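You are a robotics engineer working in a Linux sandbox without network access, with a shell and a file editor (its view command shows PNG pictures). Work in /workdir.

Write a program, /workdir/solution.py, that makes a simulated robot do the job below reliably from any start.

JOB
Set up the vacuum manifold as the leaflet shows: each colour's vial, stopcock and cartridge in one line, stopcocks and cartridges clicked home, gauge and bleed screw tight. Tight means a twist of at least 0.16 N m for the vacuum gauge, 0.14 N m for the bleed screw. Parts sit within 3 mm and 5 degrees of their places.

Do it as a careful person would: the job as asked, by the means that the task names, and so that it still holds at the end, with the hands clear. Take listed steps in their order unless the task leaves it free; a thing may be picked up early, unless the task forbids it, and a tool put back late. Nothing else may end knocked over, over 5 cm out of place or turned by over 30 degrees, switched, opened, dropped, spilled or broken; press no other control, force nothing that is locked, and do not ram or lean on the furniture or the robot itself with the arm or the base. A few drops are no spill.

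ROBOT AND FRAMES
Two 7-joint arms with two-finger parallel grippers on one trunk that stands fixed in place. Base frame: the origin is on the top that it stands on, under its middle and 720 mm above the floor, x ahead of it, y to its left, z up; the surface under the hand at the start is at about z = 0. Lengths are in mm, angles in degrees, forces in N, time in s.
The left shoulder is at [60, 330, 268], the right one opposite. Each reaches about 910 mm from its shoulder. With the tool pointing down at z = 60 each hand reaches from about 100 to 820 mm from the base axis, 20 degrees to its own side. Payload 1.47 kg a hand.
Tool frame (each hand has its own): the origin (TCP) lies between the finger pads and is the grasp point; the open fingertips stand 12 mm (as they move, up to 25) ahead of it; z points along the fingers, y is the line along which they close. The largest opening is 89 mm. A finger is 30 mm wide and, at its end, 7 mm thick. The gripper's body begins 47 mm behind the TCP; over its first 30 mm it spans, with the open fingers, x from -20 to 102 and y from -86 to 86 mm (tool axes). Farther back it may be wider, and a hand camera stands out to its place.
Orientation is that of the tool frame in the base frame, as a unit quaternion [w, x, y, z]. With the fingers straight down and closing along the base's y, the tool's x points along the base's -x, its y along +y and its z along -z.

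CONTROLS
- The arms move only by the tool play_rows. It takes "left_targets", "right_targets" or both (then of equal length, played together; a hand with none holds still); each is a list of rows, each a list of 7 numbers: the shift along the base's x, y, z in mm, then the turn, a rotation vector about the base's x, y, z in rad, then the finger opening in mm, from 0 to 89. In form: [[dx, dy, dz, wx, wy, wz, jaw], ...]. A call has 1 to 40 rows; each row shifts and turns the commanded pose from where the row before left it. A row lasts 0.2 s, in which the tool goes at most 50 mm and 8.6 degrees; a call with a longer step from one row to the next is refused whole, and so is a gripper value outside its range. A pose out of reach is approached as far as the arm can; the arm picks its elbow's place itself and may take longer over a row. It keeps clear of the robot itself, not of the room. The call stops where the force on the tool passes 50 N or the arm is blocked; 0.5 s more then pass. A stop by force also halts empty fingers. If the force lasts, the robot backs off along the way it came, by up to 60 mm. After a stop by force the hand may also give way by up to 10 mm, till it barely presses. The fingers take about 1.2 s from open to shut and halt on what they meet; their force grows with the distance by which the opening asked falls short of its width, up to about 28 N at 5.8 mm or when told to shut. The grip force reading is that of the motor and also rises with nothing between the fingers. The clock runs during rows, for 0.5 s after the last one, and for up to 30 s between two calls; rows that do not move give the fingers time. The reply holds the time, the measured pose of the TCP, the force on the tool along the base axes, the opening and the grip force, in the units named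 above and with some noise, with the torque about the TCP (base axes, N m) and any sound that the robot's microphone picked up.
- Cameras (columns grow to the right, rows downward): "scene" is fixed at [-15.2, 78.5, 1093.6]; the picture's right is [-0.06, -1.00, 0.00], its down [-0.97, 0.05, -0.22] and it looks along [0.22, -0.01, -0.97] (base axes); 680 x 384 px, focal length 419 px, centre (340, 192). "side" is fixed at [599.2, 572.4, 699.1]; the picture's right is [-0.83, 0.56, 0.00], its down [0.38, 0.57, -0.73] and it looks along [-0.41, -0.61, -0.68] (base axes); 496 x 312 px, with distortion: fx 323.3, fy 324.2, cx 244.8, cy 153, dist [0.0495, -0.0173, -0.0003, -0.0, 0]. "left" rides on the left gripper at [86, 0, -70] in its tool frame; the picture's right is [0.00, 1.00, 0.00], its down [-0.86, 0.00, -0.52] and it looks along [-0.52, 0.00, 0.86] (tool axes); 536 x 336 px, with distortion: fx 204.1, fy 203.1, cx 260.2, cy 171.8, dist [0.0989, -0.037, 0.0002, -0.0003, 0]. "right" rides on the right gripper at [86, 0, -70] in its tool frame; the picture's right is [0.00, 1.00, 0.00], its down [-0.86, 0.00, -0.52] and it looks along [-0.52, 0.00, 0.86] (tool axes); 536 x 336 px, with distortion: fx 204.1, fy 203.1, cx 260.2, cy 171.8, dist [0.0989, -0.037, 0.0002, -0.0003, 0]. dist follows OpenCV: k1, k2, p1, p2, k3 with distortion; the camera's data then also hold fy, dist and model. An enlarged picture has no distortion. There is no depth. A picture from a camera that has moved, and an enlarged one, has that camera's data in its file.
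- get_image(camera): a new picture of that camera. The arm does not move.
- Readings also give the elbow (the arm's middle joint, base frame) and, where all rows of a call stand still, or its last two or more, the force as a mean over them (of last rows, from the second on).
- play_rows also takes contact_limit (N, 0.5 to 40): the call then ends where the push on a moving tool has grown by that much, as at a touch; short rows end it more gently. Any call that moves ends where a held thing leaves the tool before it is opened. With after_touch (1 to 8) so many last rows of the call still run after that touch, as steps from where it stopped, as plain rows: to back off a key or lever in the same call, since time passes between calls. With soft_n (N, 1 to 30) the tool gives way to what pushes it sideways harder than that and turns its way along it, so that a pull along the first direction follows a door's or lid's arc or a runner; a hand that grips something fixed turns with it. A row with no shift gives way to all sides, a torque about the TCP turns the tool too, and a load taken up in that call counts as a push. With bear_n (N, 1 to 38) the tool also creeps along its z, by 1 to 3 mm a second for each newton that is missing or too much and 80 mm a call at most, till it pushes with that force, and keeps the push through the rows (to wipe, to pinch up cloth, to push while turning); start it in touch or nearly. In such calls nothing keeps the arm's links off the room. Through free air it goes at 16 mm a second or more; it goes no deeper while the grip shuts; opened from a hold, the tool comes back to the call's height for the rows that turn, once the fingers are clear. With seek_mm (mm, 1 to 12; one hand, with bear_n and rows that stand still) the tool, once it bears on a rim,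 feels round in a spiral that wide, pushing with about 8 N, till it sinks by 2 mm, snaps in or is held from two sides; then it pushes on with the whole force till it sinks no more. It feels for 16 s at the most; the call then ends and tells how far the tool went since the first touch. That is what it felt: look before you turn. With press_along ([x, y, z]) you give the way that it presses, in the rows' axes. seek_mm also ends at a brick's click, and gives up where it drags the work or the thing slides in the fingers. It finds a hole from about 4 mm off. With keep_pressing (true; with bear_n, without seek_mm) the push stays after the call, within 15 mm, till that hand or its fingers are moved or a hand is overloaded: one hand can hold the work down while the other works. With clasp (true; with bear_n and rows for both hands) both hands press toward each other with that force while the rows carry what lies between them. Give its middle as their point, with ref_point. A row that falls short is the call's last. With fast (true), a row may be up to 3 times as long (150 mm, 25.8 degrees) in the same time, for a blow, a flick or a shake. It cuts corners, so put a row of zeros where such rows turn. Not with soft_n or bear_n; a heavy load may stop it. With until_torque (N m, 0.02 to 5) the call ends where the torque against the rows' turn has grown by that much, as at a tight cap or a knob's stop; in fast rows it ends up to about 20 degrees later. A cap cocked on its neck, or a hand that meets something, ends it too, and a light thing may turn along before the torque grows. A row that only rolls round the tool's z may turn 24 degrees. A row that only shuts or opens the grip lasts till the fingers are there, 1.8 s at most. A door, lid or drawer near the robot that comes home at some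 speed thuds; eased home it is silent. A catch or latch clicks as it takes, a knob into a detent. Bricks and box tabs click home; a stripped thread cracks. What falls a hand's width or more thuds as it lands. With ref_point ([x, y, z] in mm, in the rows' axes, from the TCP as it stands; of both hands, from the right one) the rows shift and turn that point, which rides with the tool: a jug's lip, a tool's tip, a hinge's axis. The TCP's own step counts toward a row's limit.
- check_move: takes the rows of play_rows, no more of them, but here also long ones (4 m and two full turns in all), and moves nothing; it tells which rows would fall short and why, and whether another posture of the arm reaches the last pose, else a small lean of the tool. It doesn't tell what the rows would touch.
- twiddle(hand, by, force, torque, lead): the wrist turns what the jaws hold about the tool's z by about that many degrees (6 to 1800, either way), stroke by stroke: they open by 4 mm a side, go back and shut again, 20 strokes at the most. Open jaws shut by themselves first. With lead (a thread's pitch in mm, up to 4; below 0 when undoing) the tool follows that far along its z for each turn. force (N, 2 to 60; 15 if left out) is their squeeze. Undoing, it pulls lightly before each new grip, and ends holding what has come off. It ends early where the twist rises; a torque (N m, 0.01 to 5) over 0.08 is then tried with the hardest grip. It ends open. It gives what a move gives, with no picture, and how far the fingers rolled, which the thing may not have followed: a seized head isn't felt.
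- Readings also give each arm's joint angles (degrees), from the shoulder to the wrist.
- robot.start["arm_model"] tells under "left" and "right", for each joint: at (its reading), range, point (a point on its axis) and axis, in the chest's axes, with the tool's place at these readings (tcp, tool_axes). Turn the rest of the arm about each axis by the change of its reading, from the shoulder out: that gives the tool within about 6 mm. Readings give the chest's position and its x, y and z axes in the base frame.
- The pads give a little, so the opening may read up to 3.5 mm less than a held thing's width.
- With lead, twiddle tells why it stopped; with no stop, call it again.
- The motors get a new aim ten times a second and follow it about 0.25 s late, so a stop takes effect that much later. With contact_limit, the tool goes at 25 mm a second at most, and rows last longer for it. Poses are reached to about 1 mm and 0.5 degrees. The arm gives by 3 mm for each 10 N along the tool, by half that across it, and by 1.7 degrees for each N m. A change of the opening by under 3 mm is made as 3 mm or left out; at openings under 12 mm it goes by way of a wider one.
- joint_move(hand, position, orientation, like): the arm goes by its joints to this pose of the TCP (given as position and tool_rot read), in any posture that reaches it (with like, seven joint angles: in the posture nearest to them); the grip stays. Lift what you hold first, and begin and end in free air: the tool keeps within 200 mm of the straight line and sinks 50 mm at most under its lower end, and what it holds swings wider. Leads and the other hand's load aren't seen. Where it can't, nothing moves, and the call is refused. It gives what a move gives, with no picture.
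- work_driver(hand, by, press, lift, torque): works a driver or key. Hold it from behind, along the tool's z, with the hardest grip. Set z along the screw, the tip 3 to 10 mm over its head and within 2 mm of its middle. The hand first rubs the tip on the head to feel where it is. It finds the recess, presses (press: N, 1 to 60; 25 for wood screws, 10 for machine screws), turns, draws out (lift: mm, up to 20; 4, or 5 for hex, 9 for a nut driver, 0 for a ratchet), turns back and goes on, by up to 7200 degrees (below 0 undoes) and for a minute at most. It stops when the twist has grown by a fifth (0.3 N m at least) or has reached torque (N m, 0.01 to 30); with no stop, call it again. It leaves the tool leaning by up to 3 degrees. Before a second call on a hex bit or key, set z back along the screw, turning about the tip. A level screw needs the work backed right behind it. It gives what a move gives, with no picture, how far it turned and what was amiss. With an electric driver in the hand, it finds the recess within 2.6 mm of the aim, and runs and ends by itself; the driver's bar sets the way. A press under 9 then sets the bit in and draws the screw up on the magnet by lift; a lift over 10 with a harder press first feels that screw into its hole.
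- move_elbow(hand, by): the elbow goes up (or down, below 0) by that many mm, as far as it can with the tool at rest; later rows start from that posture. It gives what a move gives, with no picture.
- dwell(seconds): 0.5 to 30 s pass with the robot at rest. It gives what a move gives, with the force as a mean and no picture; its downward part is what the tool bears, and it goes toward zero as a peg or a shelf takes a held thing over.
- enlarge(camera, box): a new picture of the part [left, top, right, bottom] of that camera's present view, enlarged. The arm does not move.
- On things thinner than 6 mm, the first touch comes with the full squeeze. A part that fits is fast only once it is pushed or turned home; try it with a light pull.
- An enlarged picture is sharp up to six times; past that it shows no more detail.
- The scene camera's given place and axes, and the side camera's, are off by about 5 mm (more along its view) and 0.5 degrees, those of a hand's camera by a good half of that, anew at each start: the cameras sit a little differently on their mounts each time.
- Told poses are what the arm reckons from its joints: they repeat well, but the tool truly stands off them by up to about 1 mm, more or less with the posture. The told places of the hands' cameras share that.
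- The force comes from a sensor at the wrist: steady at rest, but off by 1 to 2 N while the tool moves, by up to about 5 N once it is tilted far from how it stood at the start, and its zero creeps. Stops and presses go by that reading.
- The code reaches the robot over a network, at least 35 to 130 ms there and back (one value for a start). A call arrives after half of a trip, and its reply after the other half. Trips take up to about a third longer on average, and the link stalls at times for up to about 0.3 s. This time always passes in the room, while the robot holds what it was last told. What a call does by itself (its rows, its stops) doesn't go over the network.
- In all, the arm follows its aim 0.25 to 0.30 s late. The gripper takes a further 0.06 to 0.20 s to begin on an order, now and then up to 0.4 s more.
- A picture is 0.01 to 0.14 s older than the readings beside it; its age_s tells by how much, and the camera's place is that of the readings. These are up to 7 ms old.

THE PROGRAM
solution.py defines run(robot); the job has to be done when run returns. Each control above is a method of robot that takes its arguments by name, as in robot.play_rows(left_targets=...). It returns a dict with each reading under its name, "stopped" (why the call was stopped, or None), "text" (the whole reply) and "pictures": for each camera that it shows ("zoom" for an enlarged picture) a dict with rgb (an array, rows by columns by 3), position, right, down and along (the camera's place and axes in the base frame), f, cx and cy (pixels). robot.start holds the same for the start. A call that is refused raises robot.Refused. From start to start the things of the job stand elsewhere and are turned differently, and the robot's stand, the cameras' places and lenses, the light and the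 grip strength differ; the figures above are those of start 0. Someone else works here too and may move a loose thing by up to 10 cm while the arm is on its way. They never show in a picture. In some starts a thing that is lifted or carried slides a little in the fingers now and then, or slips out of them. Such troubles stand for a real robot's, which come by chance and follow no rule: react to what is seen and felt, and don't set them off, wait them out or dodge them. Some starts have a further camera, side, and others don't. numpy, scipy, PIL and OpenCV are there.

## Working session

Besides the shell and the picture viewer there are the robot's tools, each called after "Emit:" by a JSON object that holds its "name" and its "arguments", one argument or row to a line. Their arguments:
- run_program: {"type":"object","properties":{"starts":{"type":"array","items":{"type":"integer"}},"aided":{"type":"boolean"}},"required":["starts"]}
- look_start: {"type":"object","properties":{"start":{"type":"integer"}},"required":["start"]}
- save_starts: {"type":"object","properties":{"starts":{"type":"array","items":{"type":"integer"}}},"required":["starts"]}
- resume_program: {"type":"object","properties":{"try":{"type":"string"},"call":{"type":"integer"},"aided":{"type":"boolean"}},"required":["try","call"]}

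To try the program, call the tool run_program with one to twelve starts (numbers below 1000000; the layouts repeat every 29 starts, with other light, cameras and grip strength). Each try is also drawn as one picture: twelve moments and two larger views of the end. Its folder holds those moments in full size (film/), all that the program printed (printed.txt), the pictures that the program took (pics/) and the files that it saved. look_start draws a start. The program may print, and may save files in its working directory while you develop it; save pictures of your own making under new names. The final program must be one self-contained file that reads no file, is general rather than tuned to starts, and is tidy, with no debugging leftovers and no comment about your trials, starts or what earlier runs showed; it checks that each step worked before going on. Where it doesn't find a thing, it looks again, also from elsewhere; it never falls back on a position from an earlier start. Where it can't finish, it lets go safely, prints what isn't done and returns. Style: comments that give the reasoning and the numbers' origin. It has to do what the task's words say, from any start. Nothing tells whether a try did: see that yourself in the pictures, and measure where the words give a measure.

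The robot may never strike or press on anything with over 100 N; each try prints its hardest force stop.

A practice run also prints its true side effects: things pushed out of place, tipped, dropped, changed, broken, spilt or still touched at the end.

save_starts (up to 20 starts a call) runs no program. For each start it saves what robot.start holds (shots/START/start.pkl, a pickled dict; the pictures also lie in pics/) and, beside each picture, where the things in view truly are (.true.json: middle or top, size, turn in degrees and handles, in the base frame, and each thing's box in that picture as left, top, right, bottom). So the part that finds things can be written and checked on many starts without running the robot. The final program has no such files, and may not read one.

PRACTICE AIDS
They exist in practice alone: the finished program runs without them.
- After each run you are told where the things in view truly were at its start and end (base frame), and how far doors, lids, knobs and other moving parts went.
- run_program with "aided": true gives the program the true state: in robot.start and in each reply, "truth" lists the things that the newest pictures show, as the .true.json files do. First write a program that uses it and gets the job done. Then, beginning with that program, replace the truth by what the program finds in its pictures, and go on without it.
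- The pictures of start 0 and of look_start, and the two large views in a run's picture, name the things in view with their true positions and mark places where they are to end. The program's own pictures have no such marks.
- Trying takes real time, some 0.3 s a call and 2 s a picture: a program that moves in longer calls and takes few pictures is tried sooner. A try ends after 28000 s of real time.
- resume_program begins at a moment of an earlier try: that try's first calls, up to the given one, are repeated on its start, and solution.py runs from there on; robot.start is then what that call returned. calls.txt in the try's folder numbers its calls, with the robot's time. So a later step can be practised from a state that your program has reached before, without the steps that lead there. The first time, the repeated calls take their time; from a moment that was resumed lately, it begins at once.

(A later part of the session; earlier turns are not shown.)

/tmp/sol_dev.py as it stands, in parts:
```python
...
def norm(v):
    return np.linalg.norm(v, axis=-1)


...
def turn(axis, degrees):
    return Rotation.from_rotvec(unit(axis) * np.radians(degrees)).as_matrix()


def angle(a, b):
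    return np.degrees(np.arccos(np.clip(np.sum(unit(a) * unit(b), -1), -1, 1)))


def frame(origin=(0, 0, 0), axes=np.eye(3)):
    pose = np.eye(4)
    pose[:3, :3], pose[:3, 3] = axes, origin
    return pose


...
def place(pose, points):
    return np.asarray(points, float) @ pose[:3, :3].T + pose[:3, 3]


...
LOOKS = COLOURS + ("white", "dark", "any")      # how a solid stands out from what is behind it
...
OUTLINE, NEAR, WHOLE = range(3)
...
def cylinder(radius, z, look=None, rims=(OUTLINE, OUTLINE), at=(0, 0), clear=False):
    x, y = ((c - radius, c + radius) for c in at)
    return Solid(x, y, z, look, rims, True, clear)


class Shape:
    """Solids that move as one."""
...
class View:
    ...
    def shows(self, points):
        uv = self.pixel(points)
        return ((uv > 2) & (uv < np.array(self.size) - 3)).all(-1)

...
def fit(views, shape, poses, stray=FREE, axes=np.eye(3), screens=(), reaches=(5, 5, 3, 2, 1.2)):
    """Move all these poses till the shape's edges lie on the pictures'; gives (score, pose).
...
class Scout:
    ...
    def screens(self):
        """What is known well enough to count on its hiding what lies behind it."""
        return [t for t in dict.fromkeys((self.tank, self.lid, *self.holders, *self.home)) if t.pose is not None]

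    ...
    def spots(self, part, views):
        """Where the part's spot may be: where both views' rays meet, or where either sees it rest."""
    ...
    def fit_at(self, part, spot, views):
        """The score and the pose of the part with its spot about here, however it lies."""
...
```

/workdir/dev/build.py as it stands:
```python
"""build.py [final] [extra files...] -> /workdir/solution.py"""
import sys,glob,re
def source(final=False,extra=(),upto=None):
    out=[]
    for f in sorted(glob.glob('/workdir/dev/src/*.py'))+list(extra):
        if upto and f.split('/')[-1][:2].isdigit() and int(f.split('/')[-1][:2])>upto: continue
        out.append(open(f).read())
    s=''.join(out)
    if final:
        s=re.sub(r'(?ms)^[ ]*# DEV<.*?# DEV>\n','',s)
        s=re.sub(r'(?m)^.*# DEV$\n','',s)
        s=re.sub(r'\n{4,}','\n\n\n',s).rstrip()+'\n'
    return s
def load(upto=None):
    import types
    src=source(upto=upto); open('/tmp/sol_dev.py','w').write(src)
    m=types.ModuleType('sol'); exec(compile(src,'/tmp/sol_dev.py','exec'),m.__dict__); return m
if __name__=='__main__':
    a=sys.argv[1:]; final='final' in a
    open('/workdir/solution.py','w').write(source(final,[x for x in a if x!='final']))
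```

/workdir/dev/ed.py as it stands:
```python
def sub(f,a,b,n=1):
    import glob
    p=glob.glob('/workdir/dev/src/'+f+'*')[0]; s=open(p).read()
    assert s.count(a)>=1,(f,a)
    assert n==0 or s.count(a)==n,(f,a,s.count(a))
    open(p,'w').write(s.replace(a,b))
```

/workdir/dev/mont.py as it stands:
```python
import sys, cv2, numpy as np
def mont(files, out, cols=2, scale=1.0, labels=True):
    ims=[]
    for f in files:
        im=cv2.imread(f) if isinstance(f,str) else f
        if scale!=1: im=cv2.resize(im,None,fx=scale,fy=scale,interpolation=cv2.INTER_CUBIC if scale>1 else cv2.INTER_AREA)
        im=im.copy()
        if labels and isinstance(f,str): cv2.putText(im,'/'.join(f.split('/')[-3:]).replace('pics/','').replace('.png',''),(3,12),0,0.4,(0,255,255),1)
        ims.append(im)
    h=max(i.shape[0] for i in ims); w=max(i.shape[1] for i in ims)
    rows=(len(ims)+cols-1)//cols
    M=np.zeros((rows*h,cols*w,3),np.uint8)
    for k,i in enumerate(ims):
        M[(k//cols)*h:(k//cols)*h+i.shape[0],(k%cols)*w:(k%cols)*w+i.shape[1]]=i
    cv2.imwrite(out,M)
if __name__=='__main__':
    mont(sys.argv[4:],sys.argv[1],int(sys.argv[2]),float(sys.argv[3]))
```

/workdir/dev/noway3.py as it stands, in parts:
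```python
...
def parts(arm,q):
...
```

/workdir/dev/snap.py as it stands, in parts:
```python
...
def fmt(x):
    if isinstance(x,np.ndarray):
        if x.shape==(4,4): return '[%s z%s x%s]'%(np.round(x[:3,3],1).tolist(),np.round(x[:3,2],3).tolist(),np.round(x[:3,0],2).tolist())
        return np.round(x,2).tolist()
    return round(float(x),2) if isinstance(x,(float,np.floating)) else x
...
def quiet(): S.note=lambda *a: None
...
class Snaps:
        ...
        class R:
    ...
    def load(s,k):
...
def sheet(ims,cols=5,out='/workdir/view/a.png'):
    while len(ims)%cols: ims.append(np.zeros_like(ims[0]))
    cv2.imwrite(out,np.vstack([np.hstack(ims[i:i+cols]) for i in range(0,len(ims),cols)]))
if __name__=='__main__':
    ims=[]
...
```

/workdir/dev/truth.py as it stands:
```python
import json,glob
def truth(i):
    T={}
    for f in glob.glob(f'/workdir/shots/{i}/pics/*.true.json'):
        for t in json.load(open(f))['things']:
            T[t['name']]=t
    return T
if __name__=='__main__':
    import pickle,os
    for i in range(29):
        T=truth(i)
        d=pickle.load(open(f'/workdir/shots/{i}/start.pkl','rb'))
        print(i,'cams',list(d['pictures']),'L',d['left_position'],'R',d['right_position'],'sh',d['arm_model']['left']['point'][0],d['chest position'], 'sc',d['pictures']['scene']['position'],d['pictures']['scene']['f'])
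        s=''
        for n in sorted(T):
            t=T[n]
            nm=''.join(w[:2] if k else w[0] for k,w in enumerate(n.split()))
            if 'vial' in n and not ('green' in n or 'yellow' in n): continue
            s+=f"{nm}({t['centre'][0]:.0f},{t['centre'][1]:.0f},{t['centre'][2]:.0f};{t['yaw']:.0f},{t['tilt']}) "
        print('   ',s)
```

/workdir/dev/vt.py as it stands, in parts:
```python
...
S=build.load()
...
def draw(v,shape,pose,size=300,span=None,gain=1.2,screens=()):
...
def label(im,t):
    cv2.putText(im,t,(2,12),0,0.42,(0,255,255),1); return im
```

View /workdir/view/a.png

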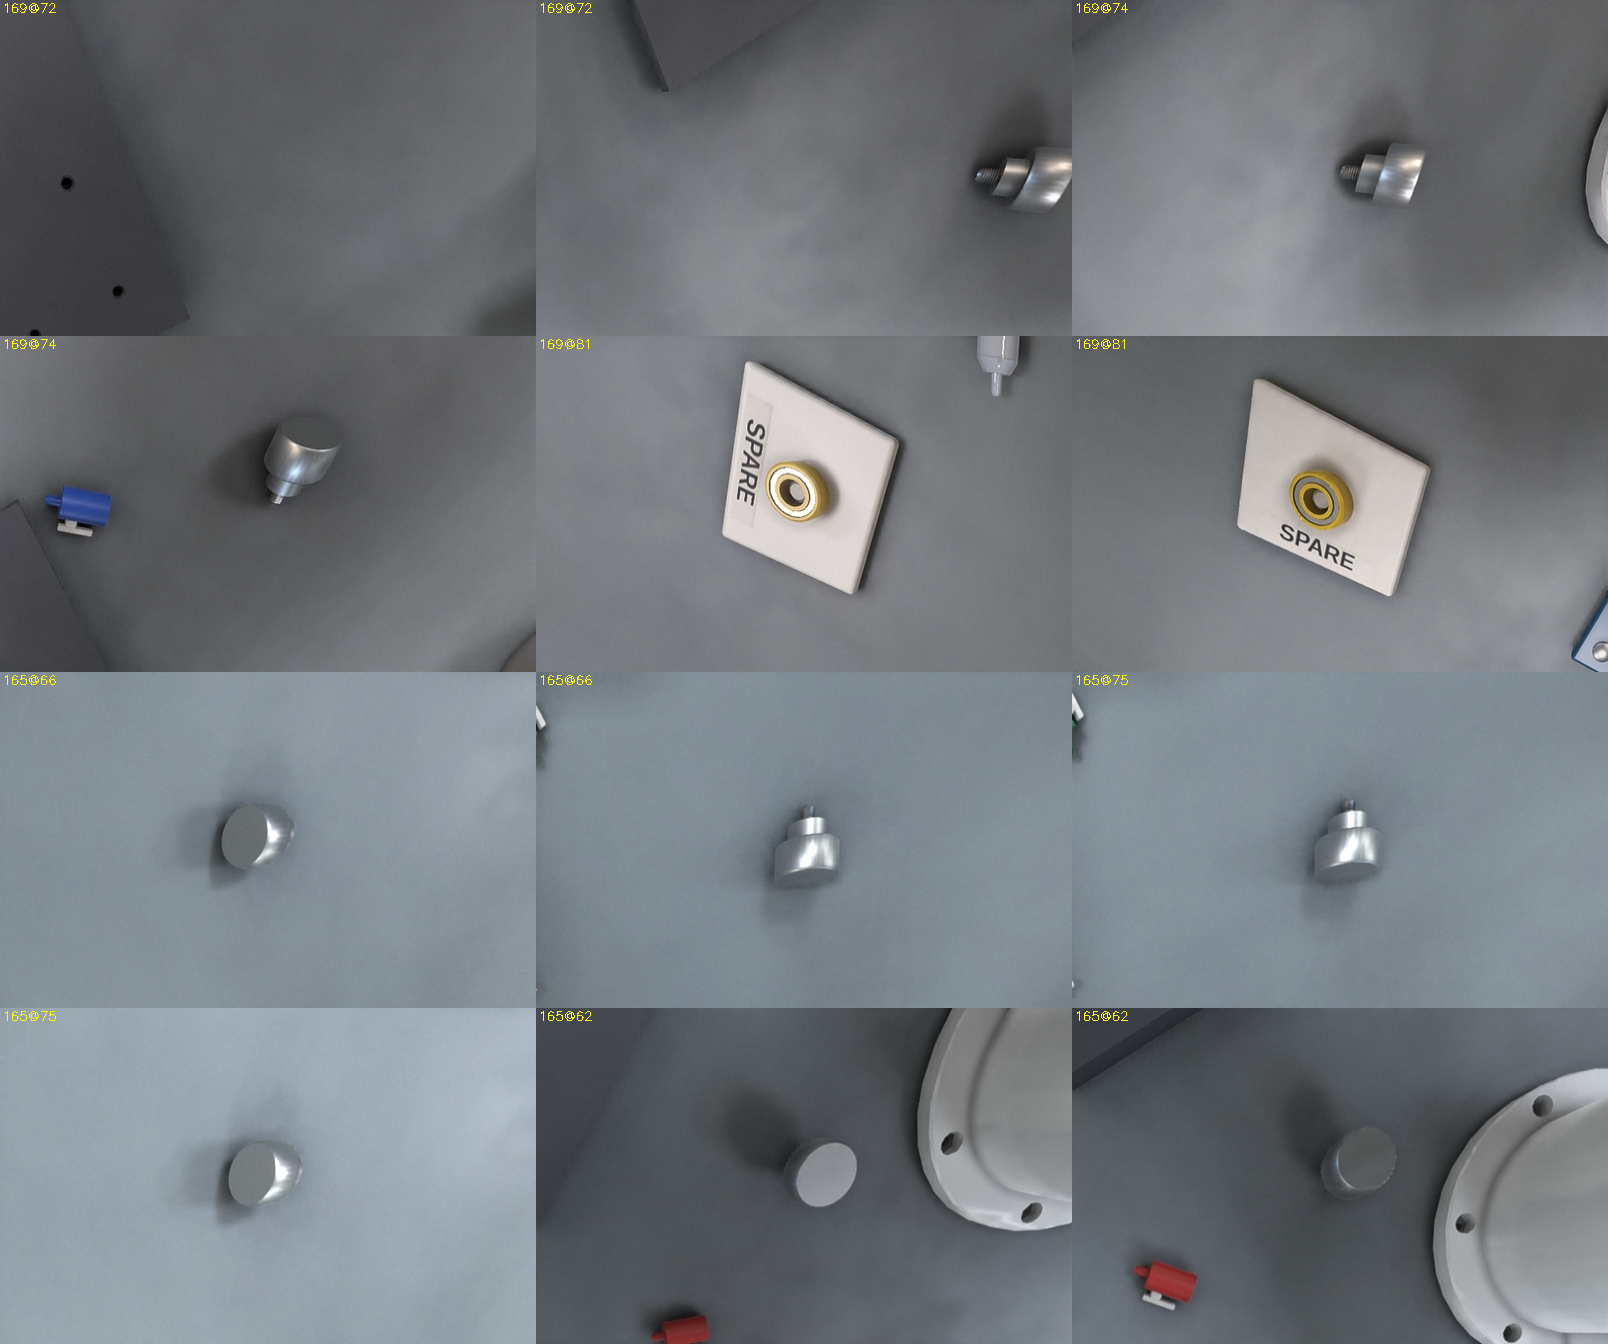

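```bash
cd /workdir && cat dev/vt.py | head -60; cat > /tmp/p2.py <<'EOF'
import sys; sys.path.insert(0,'/workdir/dev')
from snap import *
quiet()
ims=[]
for spec in sys.argv[1:]:
    d,ks=spec.split(':'); R=Snaps(d)
    for k in ks.split(','):
        f,a,kw=R.load(int(k)); part,views=a; sc=R.job.scout
        t=R.truth['bleed screw']; c=np.array(t['centre'],float)
        s,p=sc.fit_at(part,c+[0,0,5],views)
        print(d,k,s,fmt(p),t)
        for v in views: ims.append(label(draw(v,part.shape,p,400,screens=sc.screens(),span=50),f'{R.start}@{k} {s:.2f}'))
sheet(ims,4)
EOF
python /tmp/p2.py 029_start169:74 029_start165:66,75,62
```

```text
# offline vision tools
import sys,glob,json,numpy as np,cv2,time
sys.path.insert(0,'/workdir/dev')
import build,geo
from mont import mont
from truth import truth
S=build.load()
class Cam:
    def __init__(s): s.correction=np.eye(4); s.gain=None
    def balance(s,rgb):
        if s.gain is None:
            m=np.median(rgb,(0,1)); s.gain=(m.mean()/m*[.94,1,1.04]).astype(np.float32)
        return s.gain
def view(files,cam=None):
    if isinstance(files,str): files=[files]
    return S.View([geo.load(f) for f in files],cam or Cam())
def draw(v,shape,pose,size=300,span=None,gain=1.2,screens=()):
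    c=S.place(pose,shape.middle); uv=v.pixel(c); mm=(c-v.eye)@v.pose[:3,2]/v.f
    span=span or 2.3*shape.radius; k=size/(span/mm)
    M=np.array([[k,0,size/2-k*uv[0]],[0,k,size/2-k*uv[1]]])
    im=np.clip(cv2.warpAffine(v.rgb,M,(size,size),flags=cv2.INTER_CUBIC)*gain,0,255).astype(np.uint8)[...,::-1].copy()
    h,p,ac,off,sure,step,_=S.find_edges(v,shape,pose[None],1.2,screens)
    for q,o,s,st in zip(v.pixel(p),off,sure,step):
        met=s*s/(1+(o/max(st,.65))**4)
        cv2.circle(im,tuple(np.round((M@[*q,1])*8).astype(int)),9,(255,255,0) if met>.5 else (255,0,255),-1,cv2.LINE_AA,3)
    return im
def label(im,t):
    cv2.putText(im,t,(2,12),0,0.42,(0,255,255),1); return im
029_start169 74 0.4701678369645907 [[118.2, -183.2, 30.0] z[-0.0, -0.0, -1.0] x[0.96, 0.28, -0.0]] {'name': 'bleed screw', 'centre': [118.0, -183.0, 10.0], 'size': [25.0, 25.0, 30.0], 'yaw': -60.0, 'tilt': 61, 'foot_top_z': [-13.0, 33.0]}
029_start165 66 0.4647363224568052 [[185.7, 149.9, 16.8] z[-0.972, 0.008, -0.237] x[0.0, -1.0, -0.04]] {'name': 'bleed screw', 'centre': [159.0, 150.0, 10.0], 'size': [25.0, 25.0, 30.0], 'yaw': -83.0, 'tilt': 62, 'foot_top_z': [-11.0, 30.0]}
029_start165 75 0.4421293693443201 [[185.7, 149.3, 16.5] z[-0.972, 0.018, -0.235] x[-0.04, -1.0, 0.09]] {'name': 'bleed screw', 'centre': [159.0, 150.0, 10.0], 'size': [25.0, 25.0, 30.0], 'yaw': -83.0, 'tilt': 62, 'foot_top_z': [-11.0, 30.0]}
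029_start165 62 0.7914030870899502 [[133.8, -243.9, -0.0] z[-0.0, -0.0, 1.0] x[0.98, -0.18, 0.0]] {'name': 'bleed screw', 'centre': [134.0, -244.0, 15.0], 'size': [25.0, 25.0, 30.0], 'yaw': 175.0, 'tilt': 0, 'foot_top_z': [0.0, 30.0]}
```

View /workdir/view/a.png

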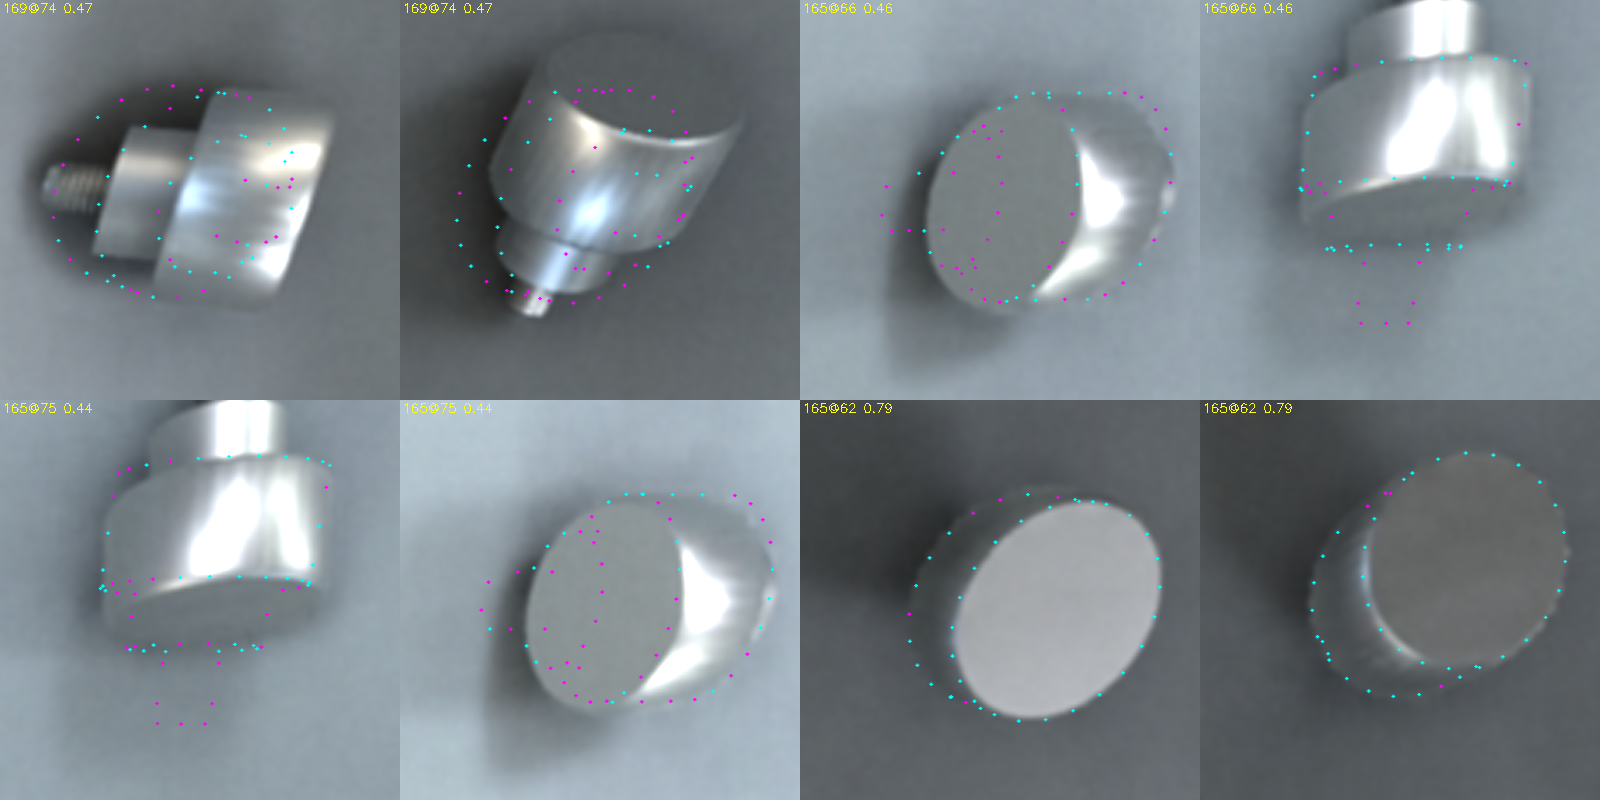

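```bash
cd /workdir && cat > /tmp/p2.py <<'EOF'
import sys; sys.path.insert(0,'/workdir/dev')
from snap import *
quiet()
ims=[]
for spec in sys.argv[1:]:
    d,ks=spec.split(':'); R=Snaps(d)
    for k in ks.split(','):
        f,a,kw=R.load(int(k)); part,views=a; sc=R.job.scout
        t=R.truth['bleed screw']; c=np.array(t['centre'],float)
        poses=[S.frame(c-15*ax[:,2],ax) for ax in (S.turn(S.Z,y)@S.turn(S.X,t['tilt']) for y in range(0,360,15))]
        s,p=S.fit(views,part.shape,poses,(3,3,3,5,5,10),screens=sc.screens(),reaches=(3,2,1.2,1.2))
        print(d,k,s,fmt(p),S.angle(p[:3,2],S.Z))
        for v in views: ims.append(label(draw(v,part.shape,p,400,screens=sc.screens(),span=50),f'{R.start}@{k} {s:.2f}'))
sheet(ims,4)
EOF
grep -n "locate bleed screw 0.[5-9].*err \[-\?[0-2]\.[0-9], -\?[0-2]\.[0-9]," runs/029_start16[59]/log.txt | cut -c1-200; python /tmp/p2.py 029_start169:74 029_start165:66,75
```

```text
runs/029_start165/log.txt:363:locate bleed screw 0.81 [[133.8, -243.9, -0.0] z[-0.0, -0.0, 1.0] x[1.0, -0.08, 0.0]] rivals [] pic #253 err [-0.2, 0.1, -0.1] tilt 0/0 yaw 175.0
runs/029_start165/log.txt:393:locate bleed screw 0.55 [[145.7, 150.1, 3.0] z[0.891, -0.01, 0.454] x[0.01, 1.0, -0.0]] rivals [] pic #277 err [0.0, -0.1, -0.2] tilt 63/62 yaw -83.0
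runs/029_start165/log.txt:452:locate bleed screw 0.52 [[145.9, 149.4, 3.0] z[0.891, 0.003, 0.454] x[-0.0, 1.0, -0.0]] rivals [] pic #346 err [0.2, -0.6, -0.2] tilt 63/62 yaw -83.0
runs/029_start165/log.txt:564:locate bleed screw 0.68 [[145.7, 150.1, 3.0] z[0.891, -0.019, 0.454] x[0.02, 1.0, -0.0]] rivals [] pic #485 err [0.0, -0.2, -0.2] tilt 63/62 yaw -83.0
runs/029_start165/log.txt:601:locate bleed screw 0.64 [[178.8, 148.8, 3.0] z[-0.891, 0.004, 0.454] x[-0.0, -1.0, 0.0]] rivals [] pic #516 err [0.5, -0.2, -0.2] tilt 63/62 yaw 98.0
runs/029_start165/log.txt:638:locate bleed screw 0.57 [[177.9, 149.2, 3.0] z[-0.891, 0.018, 0.454] x[-0.02, -1.0, 0.0]] rivals [] pic #546 err [0.5, -0.6, -0.2] tilt 63/62 yaw 96.0
runs/029_start165/log.txt:671:locate bleed screw 0.52 [[177.2, 149.7, 3.0] z[-0.891, 0.017, 0.454] x[-0.02, -1.0, -0.0]] rivals [] pic #598 err [-0.1, -0.1, -0.2] tilt 63/62 yaw 96.0
runs/029_start165/log.txt:802:locate bleed screw 0.6 [[177.9, 148.7, 3.0] z[-0.891, 0.023, 0.454] x[-0.03, -1.0, 0.0]] rivals [] pic #755 err [0.5, -0.9, -0.2] tilt 63/62 yaw 96.0
runs/029_start165/log.txt:1124:locate bleed screw 0.64 [[177.5, 149.4, 3.0] z[-0.891, 0.019, 0.454] x[-0.02, -1.0, -0.0]] rivals [] pic #1127 err [0.2, -0.3, -0.2] tilt 63/62 yaw 96.0
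runs/029_start169/log.txt:408:locate bleed screw 0.87 [[167.2, -104.9, -0.0] z[-0.0, -0.0, 1.0] x[0.99, 0.11, 0.0]] rivals [] pic #295 err [0.2, 1.1, -0.1] tilt 0/0 yaw -80.0
runs/029_start169/log.txt:444:locate bleed screw 0.57 [[125.6, -170.4, 3.0] z[-0.474, -0.754, 0.454] x[0.85, -0.53, 0.0]] rivals [] pic #320 err [0.5, 1.3, -0.2] tilt 63/61 yaw -60.0
runs/029_start169/log.txt:707:locate bleed screw 0.51 [[104.6, -190.7, 3.0] z[0.803, 0.386, 0.454] x[-0.43, 0.9, 0.0]] rivals [] pic #609 err [-1.4, -2.0, -0.2] tilt 63/61 yaw -60.0
runs/029_start169/log.txt:1044:locate bleed screw 0.53 [[125.1, -170.6, 3.0] z[-0.455, -0.766, 0.454] x[0.86, -0.51, 0.0]] rivals [] pic #927 err [0.3, 0.9, -0.2] tilt 63/61 yaw -60.0
runs/029_start169/log.txt:1299:locate bleed screw 0.51 [[126.6, -170.4, 3.0] z[-0.474, -0.754, 0.454] x[0.85, -0.53, 0.0]] rivals [] pic #1233 err [1.5, 1.3, -0.2] tilt 63/61 yaw -60.0
029_start169 74 0.5232230969617816 [[124.9, -171.4, 1.4] z[-0.455, -0.752, 0.477] x[0.86, -0.51, 0.01]] 61.520138049520156
029_start165 66 0.5386488978908665 [[146.3, 150.5, 2.2] z[0.871, -0.021, 0.491] x[0.03, 1.0, -0.01]] 60.56145346920649
029_start165 75 0.5599386682976285 [[145.9, 150.1, 1.9] z[0.879, -0.017, 0.477] x[0.02, 1.0, -0.01]] 61.52923444780383
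```

View /workdir/view/a.png

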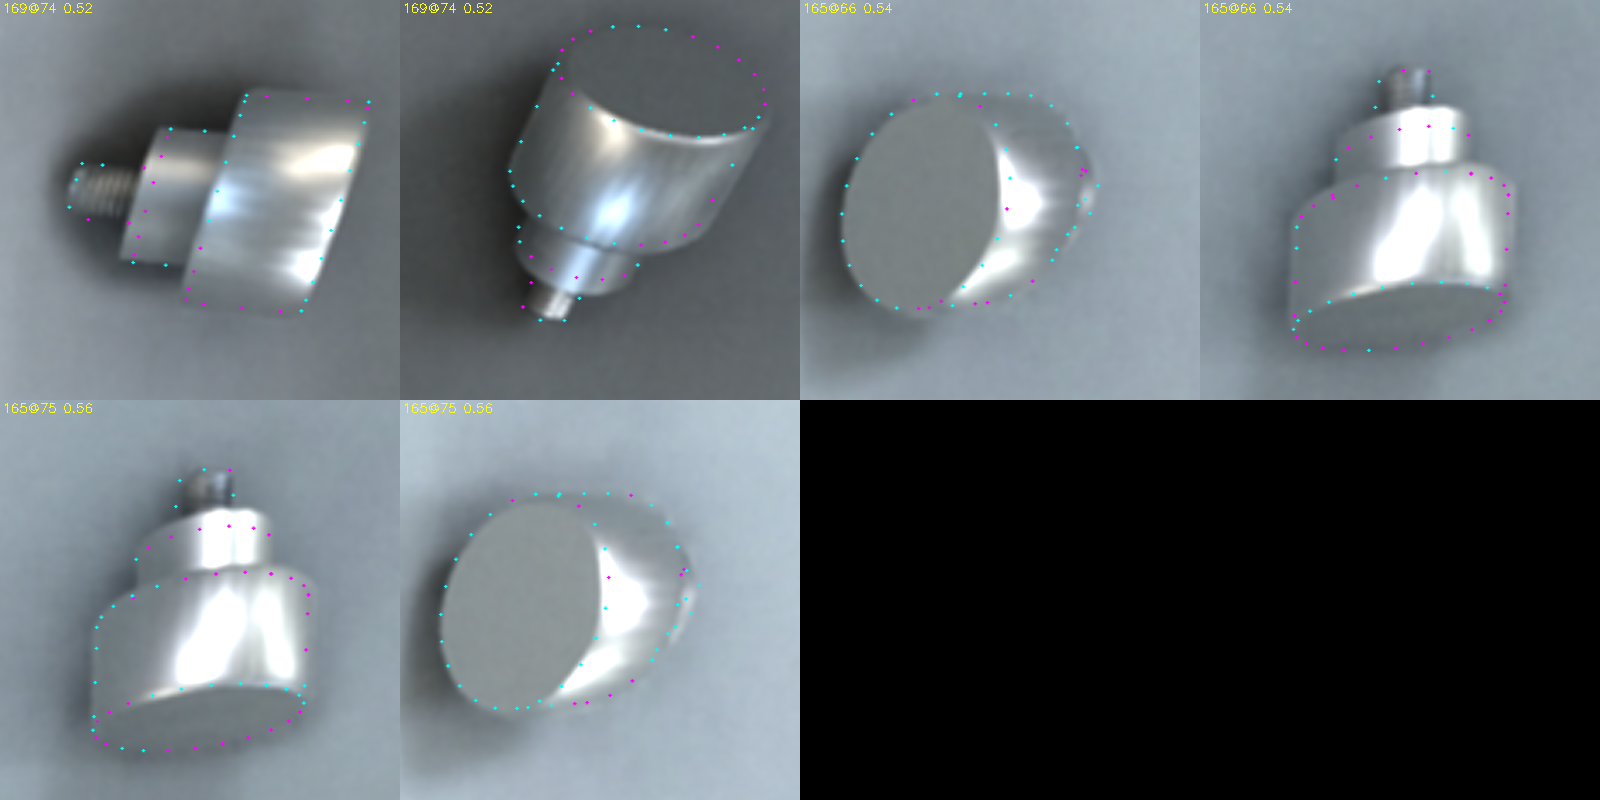

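```bash
cd /workdir && sed -n 560,606p runs/029_start165/log.txt | grep -v "fit_at" | cut -c1-250 | head -40; cat > dev/bleed_data.py <<'EOF'
import sys; sys.path.insert(0,'/workdir/dev')
from snap import *
quiet()
def cases(runs):
    """(run,k,name,R,part,views,truth centre,tilt, near)"""
    for d in runs:
        R=Snaps(d)
        for k,sn in enumerate(R.snaps):
            if sn['name'] in('locate','track') and sn['args'][0]==('@thing',R.job.room.things.index(R.job.scout.parts[-1])) and 'bleed screw' in sn['world']['truth']:
                yield R,d,k,sn
def true_pose(R,part,views,shape=None):
    t=R.truth['bleed screw']; c=np.array(t['centre'],float)
    tilt=t['tilt']
    poses=[S.frame(c-15*ax[:,2],ax) for ax in (S.turn(S.Z,y)@S.turn(S.X,tilt) for y in range(0,360,15 if 5<tilt<175 else 360))]
    return S.fit(views,shape or part.shape,poses,(2,2,2,3,3,10),screens=R.job.scout.screens(),reaches=(3,2,1.2,1.2))
RUNS=[d.split('/')[-1] for d in sorted(glob.glob('/workdir/runs/02[19]_*'))]
if __name__=='__main__':
    for R,d,k,sn in cases(RUNS):
        f,a,kw=R.load(k); part,views=a[:2]; t=R.truth['bleed screw']; c=np.array(t['centre'],float)
        seen=[bool(v.shows(c)) for v in views]
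        if all(seen):
            s,p=true_pose(R,part,views); print(d,k,sn['name'],t['tilt'],round(s,2))
EOF
python dev/bleed_data.py
```

```text
@93 locate
locate bleed screw 0.68 [[145.7, 150.1, 3.0] z[0.891, -0.019, 0.454] x[0.02, 1.0, -0.0]] rivals [] pic #485 err [0.0, -0.2, -0.2] tilt 63/62 yaw -83.0
@94 picking took 2.0
PICK bleed screw right lay aside cost 8.2 tool [[161.7, 149.8, 26.7] z[-0.0, -0.0, -1.0] x[1.0, -0.02, 0.0]] w 23.6 37.6 grip [[-15.9, 0.0, 23.7] z[0.891, 0.0, -0.454] x[0.0, -1.0, 0.0]] pic #485 err [0.0, -0.2, -0.2] tilt 63/62 yaw -83.0
   . 695.6 #486 r play_  [298.2, -104.4, 435.1] F [0.1, -0.8, 0.1] gap 38.5 
   . 698.4 #487 l joint {'dq': 0.8} [189.3, 52.2, 170.0] F [0.3, -1.7, 1.3] gap 30.0 
   . 699.9 #488 l joint {'dq': 1.5} [395.7, 168.4, 211.7] F [0.5, 0.4, 0.2] gap 30.0 
   . 703.4 #489 l joint {'dq': 1.3} [230.9, 710.3, 399.1] F [0.2, 0.0, 0.9] gap 30.0 
   . 707.5 #490 r joint {'dq': 2.4} [161.9, 150.1, 91.7] F [-0.3, -0.8, 0.2] gap 38.5 
   . 708.4 #492 r play_  [161.9, 150.1, 91.6] F [0.0, -0.7, 0.1] gap 38.5 
@95 track
track bleed screw 0.87 [[145.0, 150.8, 3.0] z[0.89, -0.031, 0.454] x[0.03, 1.0, -0.0]] moved 0.84 pic #493 err [-0.7, 0.3, -0.2] tilt 63/62 yaw -83.0
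   . 709.4 #494 r play_  [160.5, 149.9, 81.8] F [0.3, -0.8, 0.6] gap 38.5 
   . 713.6 #495 r play_ {'contact_limit': 4} [160.3, 149.7, 26.1] F [0.1, -0.6, 0.1] gap 38.5 
   . 715.1 #496 r play_  [160.3, 149.7, 26.1] F [-0.1, -0.5, 0.2] gap 24.1 
   . 716.5 #497 r play_  [160.1, 149.9, 82.5] F [-0.1, -0.6, -0.4] gap 24.1 
@96 staging took 0.2
ASIDE bleed screw right [[161.1, 150.0, 26.1] z[0.0, 0.0, -1.0] x[-1.0, 0.0, 0.0]]
   . 718.2 #498 r joint {'dq': 0.5} [184.9, 108.6, 119.2] F [0.3, -0.7, -0.3] gap 24.1 
   . 722.5 #499 r joint {'dq': 4.7} [147.3, 85.3, 145.7] F [0.1, -0.8, -0.2] gap 24.1 
   . 723.7 #500 r joint {'dq': 1.1} [161.1, 150.9, 85.6] F [0.1, -0.6, -0.3] gap 24.1 
   . 724.7 #502 r play_  [161.1, 149.5, 86.5] F [0.0, -0.6, -0.3] gap 24.1 
   . 729.3 #503 r play_ {'contact_limit': 8} [161.0, 150.4, 26.2] F [-0.4, -1.3, 5.6] gap 24.1 
   . 730.1 #504 r play_  [161.1, 150.4, 26.2] F [0.0, -0.8, 3.9] gap 24.1 
   . 731.0 #505 r play_  [161.1, 150.0, 26.2] F [0.2, 0.3, 2.8] gap 24.1 
   . 731.8 #506 r play_  [160.8, 148.8, 26.3] F [-0.2, -0.3, 1.1] gap 24.1 
   . 733.0 #507 r play_  [160.8, 149.3, 25.8] F [0.0, -0.7, 0.3] gap 38.1 
   . 734.5 #508 r play_  [160.9, 149.5, 81.8] F [-0.1, -0.6, 0.3] gap 38.1 
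   . 736.2 #509 r joint {'dq': 3.8} [147.7, 84.6, 142.2] F [0.3, -0.4, 0.4] gap 38.1 
   . 738.2 #510 r joint {'dq': 0.5} [501.2, -281.0, 269.5] F [0.0, -0.8, 0.2] gap 38.1 
   . 740.3 #511 r joint {'dq': 0.6} [228.7, -710.6, 401.1] F [-0.2, -0.8, 0.2] gap 38.1 
   . 743.0 #512 l joint {'dq': 0.5} [452.0, 343.6, 288.5] F [0.3, 0.2, 0.6] gap 30.0 
   . 745.7 #513 l joint {'dq': 2.1} [227.4, 40.5, 174.2] F [0.3, -0.2, 0.9] gap 30.0 
   . 747.4 #515 l joint {'dq': 3.4} [114.4, -5.5, 139.4] F [0.3, -1.6, 1.3] gap 30.0 
@97 locate
locate bleed screw 0.64 [[178.8, 148.8, 3.0] z[-0.891, 0.004, 0.454] x[-0.0, -1.0, 0.0]] rivals [] pic #516 err [0.5, -0.2, -0.2] tilt 63/62 yaw 98.0
@98 picking took 1.8
PICK bleed screw right lay aside cost 8.2 tool [[162.9, 148.8, 26.6] z[0.0, -0.0, -1.0] x[-1.0, 0.0, 0.0]] w 23.6 37.6 grip [[-15.9, -0.0, 23.7] z[0.891, 0.0, -0.454] x[-0.0, -1.0, -0.0]] pic #516 err [0.5, -0.2, -0.2] tilt 63/62 yaw 98.0
   . 751.1 #517 r play_  [229.7, -709.7, 400.2] F [0.2, -0.9, 0.0] gap 38.1 
   . 754.1 #518 l joint {'dq': 1.5} [456.1, 276.1, 264.1] F [-0.1, 0.0, 0.5] gap 30.0 
021_start102 52 locate 0 0.78
021_start102 55 track 0 0.83
021_start104 44 locate 0 0.71
021_start104 47 track 0 0.82
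021_start109 52 locate 0 0.77
021_start109 62 locate 0 0.83
021_start109 64 track 0 0.87
021_start110 44 locate 0 0.84
021_start110 47 track 0 0.85
021_start111 61 locate 0 0.81
021_start111 64 track 0 0.84
021_start113 59 locate 0 0.82
021_start113 61 track 0 0.81
021_start113 99 locate 0 0.81
021_start113 101 track 0 0.85
021_start113 136 locate 0 0.79
021_start113 138 track 0 0.85
021_start114 55 locate 180 0.74
021_start114 58 track 180 0.77
021_start114 65 locate 180 0.74
021_start114 67 track 180 0.82
021_start114 74 locate 180 0.69
021_start114 76 track 180 0.79
021_start114 84 locate 180 0.63
021_start114 86 track 180 0.82
021_start115 57 locate 0 0.82
021_start115 59 track 0 0.84
021_start87 54 locate 0 0.82
021_start87 56 track 0 0.83
021_start90 55 locate 0 0.74
021_start90 59 track 0 0.82
021_start92 57 locate 0 0.77
021_start92 62 locate 0 0.79
021_start92 65 track 0 0.79
021_start99 54 locate 0 0.79
021_start99 57 track 0 0.81
029_start145 62 locate 0 0.83
029_start145 64 track 0 0.84
029_start146 65 locate 0 0.73
029_start146 68 track 0 0.81
029_start147 67 locate 0 0.84
029_start147 69 track 0 0.87
029_start149 61 locate 0 0.79
029_start149 65 track 0 0.88
029_start151 49 locate 0 0.78
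029_start151 51 track 0 0.88
029_start157 70 locate 0 0.74
029_start157 73 track 0 0.88
029_start165 62 locate 0 0.79
029_start165 64 track 0 0.64
029_start165 66 locate 62 0.53
029_start165 75 locate 62 0.55
029_start165 93 locate 62 0.68
029_start165 95 track 62 0.89
029_start165 97 locate 62 0.64
029_start165 99 track 62 0.76
029_start165 101 locate 62 0.62
029_start165 106 locate 62 0.58
029_start165 124 locate 62 0.59
029_start165 172 locate 62 0.63
029_start165 174 track 62 0.84
029_start165 176 locate 62 0.57
029_start166 62 locate 0 0.77
029_start166 66 track 0 0.85
029_start169 68 locate 0 0.84
029_start169 74 locate 61 0.51
029_start169 114 locate 61 0.53
029_start169 166 locate 61 0.58
029_start169 169 locate 61 0.59
029_start169 204 locate 61 0.5
029_start169 206 locate 61 0.49
029_start171 69 locate 0 0.78
029_start171 71 track 0 0.84
029_start172 63 locate 180 0.66
029_start172 67 track 180 0.79
029_start173 61 locate 0 0.75
029_start173 63 track 0 0.86
```

```bash
cd /workdir && cat > dev/bleed_dims.py <<'EOF'
from bleed_data import *
data=[]
for R,d,k,sn in cases(RUNS):
    if sn['name']!='locate': continue
    f,a,kw=R.load(k); part,views=a[:2]; t=R.truth['bleed screw']; c=np.array(t['centre'],float)
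    if all(v.shows(c) for v in views) and (t['tilt']>5 or k%3==0):
        s,p=true_pose(R,part,views)
        import copy
        for v in views: v.camera=copy.copy(v.camera)
        data.append((views,p,t['tilt']))
print(len(data))
def shape(x):
    r0,z0,z1,r1,z2,r2,z3=x
    return S.Shape(S.cylinder(r0,(z0,z1+.4),"any",(S.OUTLINE,None)),S.cylinder(r1,(z1,z2+.4),"any",(S.WHOLE,None)),S.cylinder(r2,(z2,z3),"any",(S.WHOLE,S.WHOLE)))
def ev(x):
    sh=shape(x); r=[S.fit(v,sh,p,(2,2,2,3,3,10),reaches=(2,1.2,1.2))[0] for v,p,t in data]
    return np.mean(r),np.array(r)
x=np.array([2.7,0.4,7.5,7.7,16,12.1,29.7]); best=ev(x)[0]; print('old',ev([3.2,.4,9.4,7.7,16.6,11.8,29.5])[0],'start',best)
for step in (0.6,0.3,0.15):
  for rep in range(2):
    for i in range(7):
        for s in (step,-step):
            y=x.copy(); y[i]+=s; e=ev(y)[0]
            if e>best: best,x=e,y
    print(step,x.round(2),best)
print(list(zip([t for v,p,t in data],ev(x)[1].round(2))))
sh=shape(x)
print([ (round(float(S.angle(q[:3,2],S.Z)),1),round(float(q[2,3]),1)) for v,p,t in data for q in [S.fit(v,sh,p,(2,2,2,3,3,10),reaches=(2,1.2,1.2))[1]]])
EOF
cd dev && time python bleed_dims.py
```

```text
26
old 0.6584420768191868 start 0.7453882774292211
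0.6 [ 2.7  1.   7.5  7.7 16.  12.1 29.7] 0.7455273782503955
0.6 [ 2.7  1.   7.5  7.7 16.  12.1 29.7] 0.7455273782503955
0.3 [ 2.7  0.7  7.8  7.7 16.  11.8 30. ] 0.7654108591791233
0.3 [ 2.7  0.7  7.8  7.7 16.  11.8 30. ] 0.7654108591791233
0.15 [ 2.7   0.7   7.8   7.55 16.15 11.8  30.  ] 0.7670050088048005
0.15 [ 2.55  0.7   7.8   7.55 16.15 11.8  30.  ] 0.7679754317894552
[(0, np.float64(0.86)), (180, np.float64(0.77)), (180, np.float64(0.79)), (180, np.float64(0.75)), (180, np.float64(0.76)), (0, np.float64(0.84)), (0, np.float64(0.84)), (0, np.float64(0.75)), (0, np.float64(0.84)), (62, np.float64(0.59)), (62, np.float64(0.68)), (62, np.float64(0.81)), (62, np.float64(0.83)), (62, np.float64(0.77)), (62, np.float64(0.72)), (62, np.float64(0.8)), (62, np.float64(0.81)), (62, np.float64(0.8)), (61, np.float64(0.75)), (61, np.float64(0.76)), (61, np.float64(0.79)), (61, np.float64(0.74)), (61, np.float64(0.79)), (61, np.float64(0.7)), (0, np.float64(0.77)), (180, np.float64(0.67))]
[(1.1, -0.6), (179.6, 28.8), (178.1, 29.1), (178.0, 30.0), (178.7, 29.0), (2.4, -1.7), (1.1, -3.3), (1.4, -1.1), (0.6, -1.2), (60.3, 1.8), (61.0, 1.8), (62.3, 2.6), (62.5, 2.7), (62.3, 1.4), (62.6, 0.9), (62.0, 1.4), (61.2, 1.5), (61.8, 1.9), (61.7, 1.6), (61.5, 1.0), (61.7, 2.1), (61.3, 1.4), (60.9, 1.4), (62.5, 1.3), (2.1, -0.5), (176.6, 27.2)]
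real	0m31.664s
user	0m31.758s
sys	0m0.400s
```

```bash
cd /workdir && python - <<'EOF'
import sys; sys.path.insert(0,'dev')
from ed import sub
sub('02','''            shape = Shape(cylinder(3.2, (0.4, 10), "any", (OUTLINE, None)),
                          cylinder(7.7, (9.4, 17), "any", (WHOLE, None)),
                          cylinder(11.8, (16.6, 29.5), "any", (WHOLE, WHOLE)))''','''            shape = Shape(cylinder(2.6, (0.5, 8.3), "any", (OUTLINE, None)),
                          cylinder(7.6, (7.9, 16.5), "any", (WHOLE, None)),
                          cylinder(11.8, (16.1, 30), "any", (WHOLE, WHOLE)))''')
sub('02','(turn(X, 63), 3)','(turn(X, 62), 2.3)')
sub('02','self.grips = [(10, 16.5, 16), (17, 30, 24)]','self.grips = [(8.5, 15.5, 16), (16.5, 30, 24)]')
EOF
cat > dev/bleed_eval.py <<'EOF'
from bleed_data import *
import os
runs=RUNS if len(sys.argv)<2 else sys.argv[1].split(',')
out=[]
for R,d,k,sn in cases(runs):
    if sn['name']!='locate': continue
    f,a,kw=R.load(k); part,views=a[:2]; t=R.truth['bleed screw']; c=np.array(t['centre'],float); sc=R.job.scout
    seen=all(v.shows(c) for v in views)
    if not seen and k%int(os.environ.get('EVERY',4)): continue
    tr=fa=0; fp=None
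    for spot in sc.spots(part,views):
        s,p=sc.fit_at(part,spot,views)
        ok=S.norm(S.place(p,part.shape.middle)-c)<3 and abs(S.angle(p[:3,2],S.Z)-t['tilt'])<10
        if ok: tr=max(tr,s)
        elif s>fa: fa,fp=s,p
    out.append((d[-3:],k,seen,t['tilt'],round(tr,2),round(fa,2),None if fp is None else S.place(fp,part.shape.middle).round().tolist()))
    if seen or fa>0.45: print(*out[-1],flush=True)
print('true',sorted(float(o[4]) for o in out if o[2])); print('false',sorted(float(o[5]) for o in out)[-15:])
EOF
cd dev && (time python bleed_eval.py 029_start165 > /tmp/e1.txt 2>&1 & time python bleed_eval.py 029_start169,029_start172,029_start146,021_start104 > /tmp/e2.txt 2>&1; wait); cat /tmp/e1.txt /tmp/e2.txt
```

```text
165 62 True 0 0.83 0.45 [131.0, -157.0, 15.0]
165 66 True 62 0.63 0.43 [167.0, 153.0, 9.0]
165 75 True 62 0.67 0.47 [169.0, 153.0, 9.0]
165 84 False 62 0 0.49 [281.0, -547.0, 15.0]
165 93 True 62 0.81 0.26 [180.0, 136.0, 15.0]
165 97 True 62 0.82 0.36 [169.0, 144.0, 12.0]
165 101 True 62 0.55 0.42 [164.0, 142.0, 9.0]
165 106 True 62 0.74 0.34 [119.0, 25.0, 15.0]
165 124 True 62 0.78 0.48 [160.0, 146.0, 12.0]
165 140 False 62 0 0.5 [277.0, -549.0, 15.0]
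165 144 False 62 0 0.46 [296.0, -680.0, 9.0]
165 172 True 62 0.81 0.07 [89.0, 76.0, 9.0]
165 176 True 62 0 0.48 [160.0, 155.0, 12.0]
true [0.0, 0.55, 0.63, 0.67, 0.74, 0.78, 0.81, 0.81, 0.82, 0.83]
false [0.35, 0.36, 0.37, 0.37, 0.39, 0.4, 0.42, 0.43, 0.45, 0.46, 0.47, 0.48, 0.48, 0.49, 0.5]
169 68 True 0 0.87 0.38 [187.0, -94.0, 15.0]
169 72 False 61 0 0.56 [121.0, -178.0, 12.0]
169 74 True 61 0 0.46 [114.0, -177.0, 12.0]
169 76 False 61 0 0.47 [246.0, 56.0, 12.0]
169 84 False 61 0 0.64 [280.0, -448.0, 15.0]
169 96 False 61 0 0.64 [281.0, -448.0, 15.0]
169 100 False 61 0 0.49 [323.0, -623.0, 12.0]
169 114 True 61 0 0.52 [116.0, -184.0, 12.0]
169 116 False 61 0 0.5 [200.0, -212.0, 12.0]
169 124 False 61 0 0.54 [282.0, -447.0, 15.0]
169 136 False 61 0 0.47 [283.0, -446.0, 15.0]
169 144 False 61 0 0.6 [308.0, -629.0, 15.0]
169 148 False 61 0 0.51 [308.0, -627.0, 15.0]
169 160 False 61 0 0.59 [282.0, -445.0, 15.0]
169 166 True 61 0.78 0.51 [118.0, -185.0, 15.0]
169 169 True 61 0 0.51 [127.0, -180.0, 15.0]
169 188 False 61 0 0.49 [285.0, -445.0, 15.0]
169 204 True 61 0 0.47 [121.0, -191.0, 9.0]
169 206 True 61 0.71 0.42 [124.0, -184.0, 15.0]
172 63 True 180 0.66 0.36 [209.0, 30.0, 15.0]
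146 65 True 0 0.8 0.46 [483.0, 173.0, 9.0]
104 44 True 0 0.75 0.52 [275.0, -102.0, 15.0]
true [0.0, 0.0, 0.0, 0.0, 0.66, 0.71, 0.75, 0.78, 0.8, 0.87]
false [0.47, 0.49, 0.49, 0.5, 0.51, 0.51, 0.51, 0.52, 0.52, 0.54, 0.56, 0.59, 0.6, 0.64, 0.64]
real	0m35.305s
user	0m34.546s
sys	0m0.183s

real	0m50.428s
user	1m24.705s
sys	0m0.339s
```

```bash
cd /workdir && python - <<'EOF'
import sys; sys.path.insert(0,'dev')
from ed import sub
sub('03','''        drop[looks[i] == k] = np.abs(change) if LOOKS[k] == "any" else np.maximum(change, 0)
''','''        if LOOKS[k] == "any":       # a step either way, over and above a shadow's even slope
            change = np.abs(change - np.median(change.real, 1, keepdims=True))
        drop[looks[i] == k] = np.maximum(change, 0)
''')
EOF
cd dev && (python bleed_eval.py 029_start165 > /tmp/e1.txt 2>&1 & python bleed_eval.py 029_start169,029_start172,029_start146,021_start104 > /tmp/e2.txt 2>&1; wait); cat /tmp/e1.txt /tmp/e2.txt
```

```text
165 62 True 0 0.82 0.38 [131.0, -157.0, 15.0]
165 66 True 62 0.66 0.28 [166.0, 150.0, 12.0]
165 75 True 62 0.66 0.29 [166.0, 150.0, 12.0]
165 88 False 62 0 0.45 [530.0, -604.0, 14.0]
165 93 True 62 0.78 0.3 [178.0, 149.0, 15.0]
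165 97 True 62 0.8 0.3 [162.0, 144.0, 12.0]
165 101 True 62 0.72 0.21 [173.0, 150.0, 9.0]
165 106 True 62 0.69 0.34 [119.0, 25.0, 15.0]
165 124 True 62 0.75 0.36 [157.0, 156.0, 9.0]
165 140 False 62 0 0.46 [277.0, -549.0, 15.0]
165 172 True 62 0.77 0.03 [92.0, 71.0, 9.0]
165 176 True 62 0.33 0.34 [157.0, 145.0, 9.0]
true [0.33, 0.66, 0.66, 0.69, 0.72, 0.75, 0.77, 0.78, 0.8, 0.82]
false [0.3, 0.32, 0.33, 0.34, 0.34, 0.34, 0.35, 0.36, 0.36, 0.38, 0.39, 0.39, 0.43, 0.45, 0.46]
169 68 True 0 0.86 0.34 [200.0, -202.0, 15.0]
169 72 False 61 0.55 0.47 [122.0, -177.0, 14.0]
169 74 True 61 0.73 0.52 [111.0, -194.0, 17.0]
169 84 False 61 0 0.58 [280.0, -448.0, 15.0]
169 96 False 61 0 0.52 [280.0, -448.0, 15.0]
169 100 False 61 0 0.48 [312.0, -635.0, 12.0]
169 114 True 61 0.74 0.35 [116.0, -185.0, 9.0]
169 124 False 61 0 0.5 [283.0, -447.0, 15.0]
169 128 False 61 0 0.45 [319.0, -632.0, 12.0]
169 136 False 61 0 0.56 [282.0, -446.0, 15.0]
169 144 False 61 0 0.56 [313.0, -620.0, 15.0]
169 148 False 61 0 0.5 [309.0, -628.0, 15.0]
169 160 False 61 0 0.54 [282.0, -445.0, 15.0]
169 166 True 61 0.76 0.4 [200.0, -219.0, 12.0]
169 169 True 61 0 0.38 [113.0, -182.0, 12.0]
169 188 False 61 0 0.46 [284.0, -443.0, 15.0]
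169 204 True 61 0 0.46 [111.0, -194.0, 17.0]
169 206 True 61 0.67 0.32 [119.0, -183.0, 15.0]
172 63 True 180 0.6 0.28 [208.0, 30.0, 15.0]
146 65 True 0 0.75 0.39 [482.0, 179.0, 12.0]
104 44 True 0 0.75 0.44 [275.0, -103.0, 15.0]
true [0.0, 0.0, 0.6, 0.67, 0.73, 0.74, 0.75, 0.75, 0.76, 0.86]
false [0.44, 0.44, 0.45, 0.46, 0.46, 0.47, 0.48, 0.5, 0.5, 0.52, 0.52, 0.54, 0.56, 0.56, 0.58]
```

```bash
cd /workdir && cat > /tmp/p3.py <<'EOF'
import sys; sys.path.insert(0,'/workdir/dev')
from snap import *
quiet()
ims=[]
for spec in sys.argv[1:]:
    d,ks=spec.split(':'); R=Snaps(d)
    for k in ks.split(','):
        f,a,kw=R.load(int(k)); part,views=a; sc=R.job.scout
        s,p=max((sc.fit_at(part,x,views) for x in sc.spots(part,views)),key=lambda f:f[0])
        for v in views: ims.append(label(draw(v,part.shape,p,300,screens=sc.screens(),span=70),f'{R.start}@{k} {s:.2f}'))
sheet(ims,4)
EOF
python /tmp/p3.py 029_start169:144,148,100,169,204 029_start172:63 029_start165:176,88
```

```text
(no output)
```

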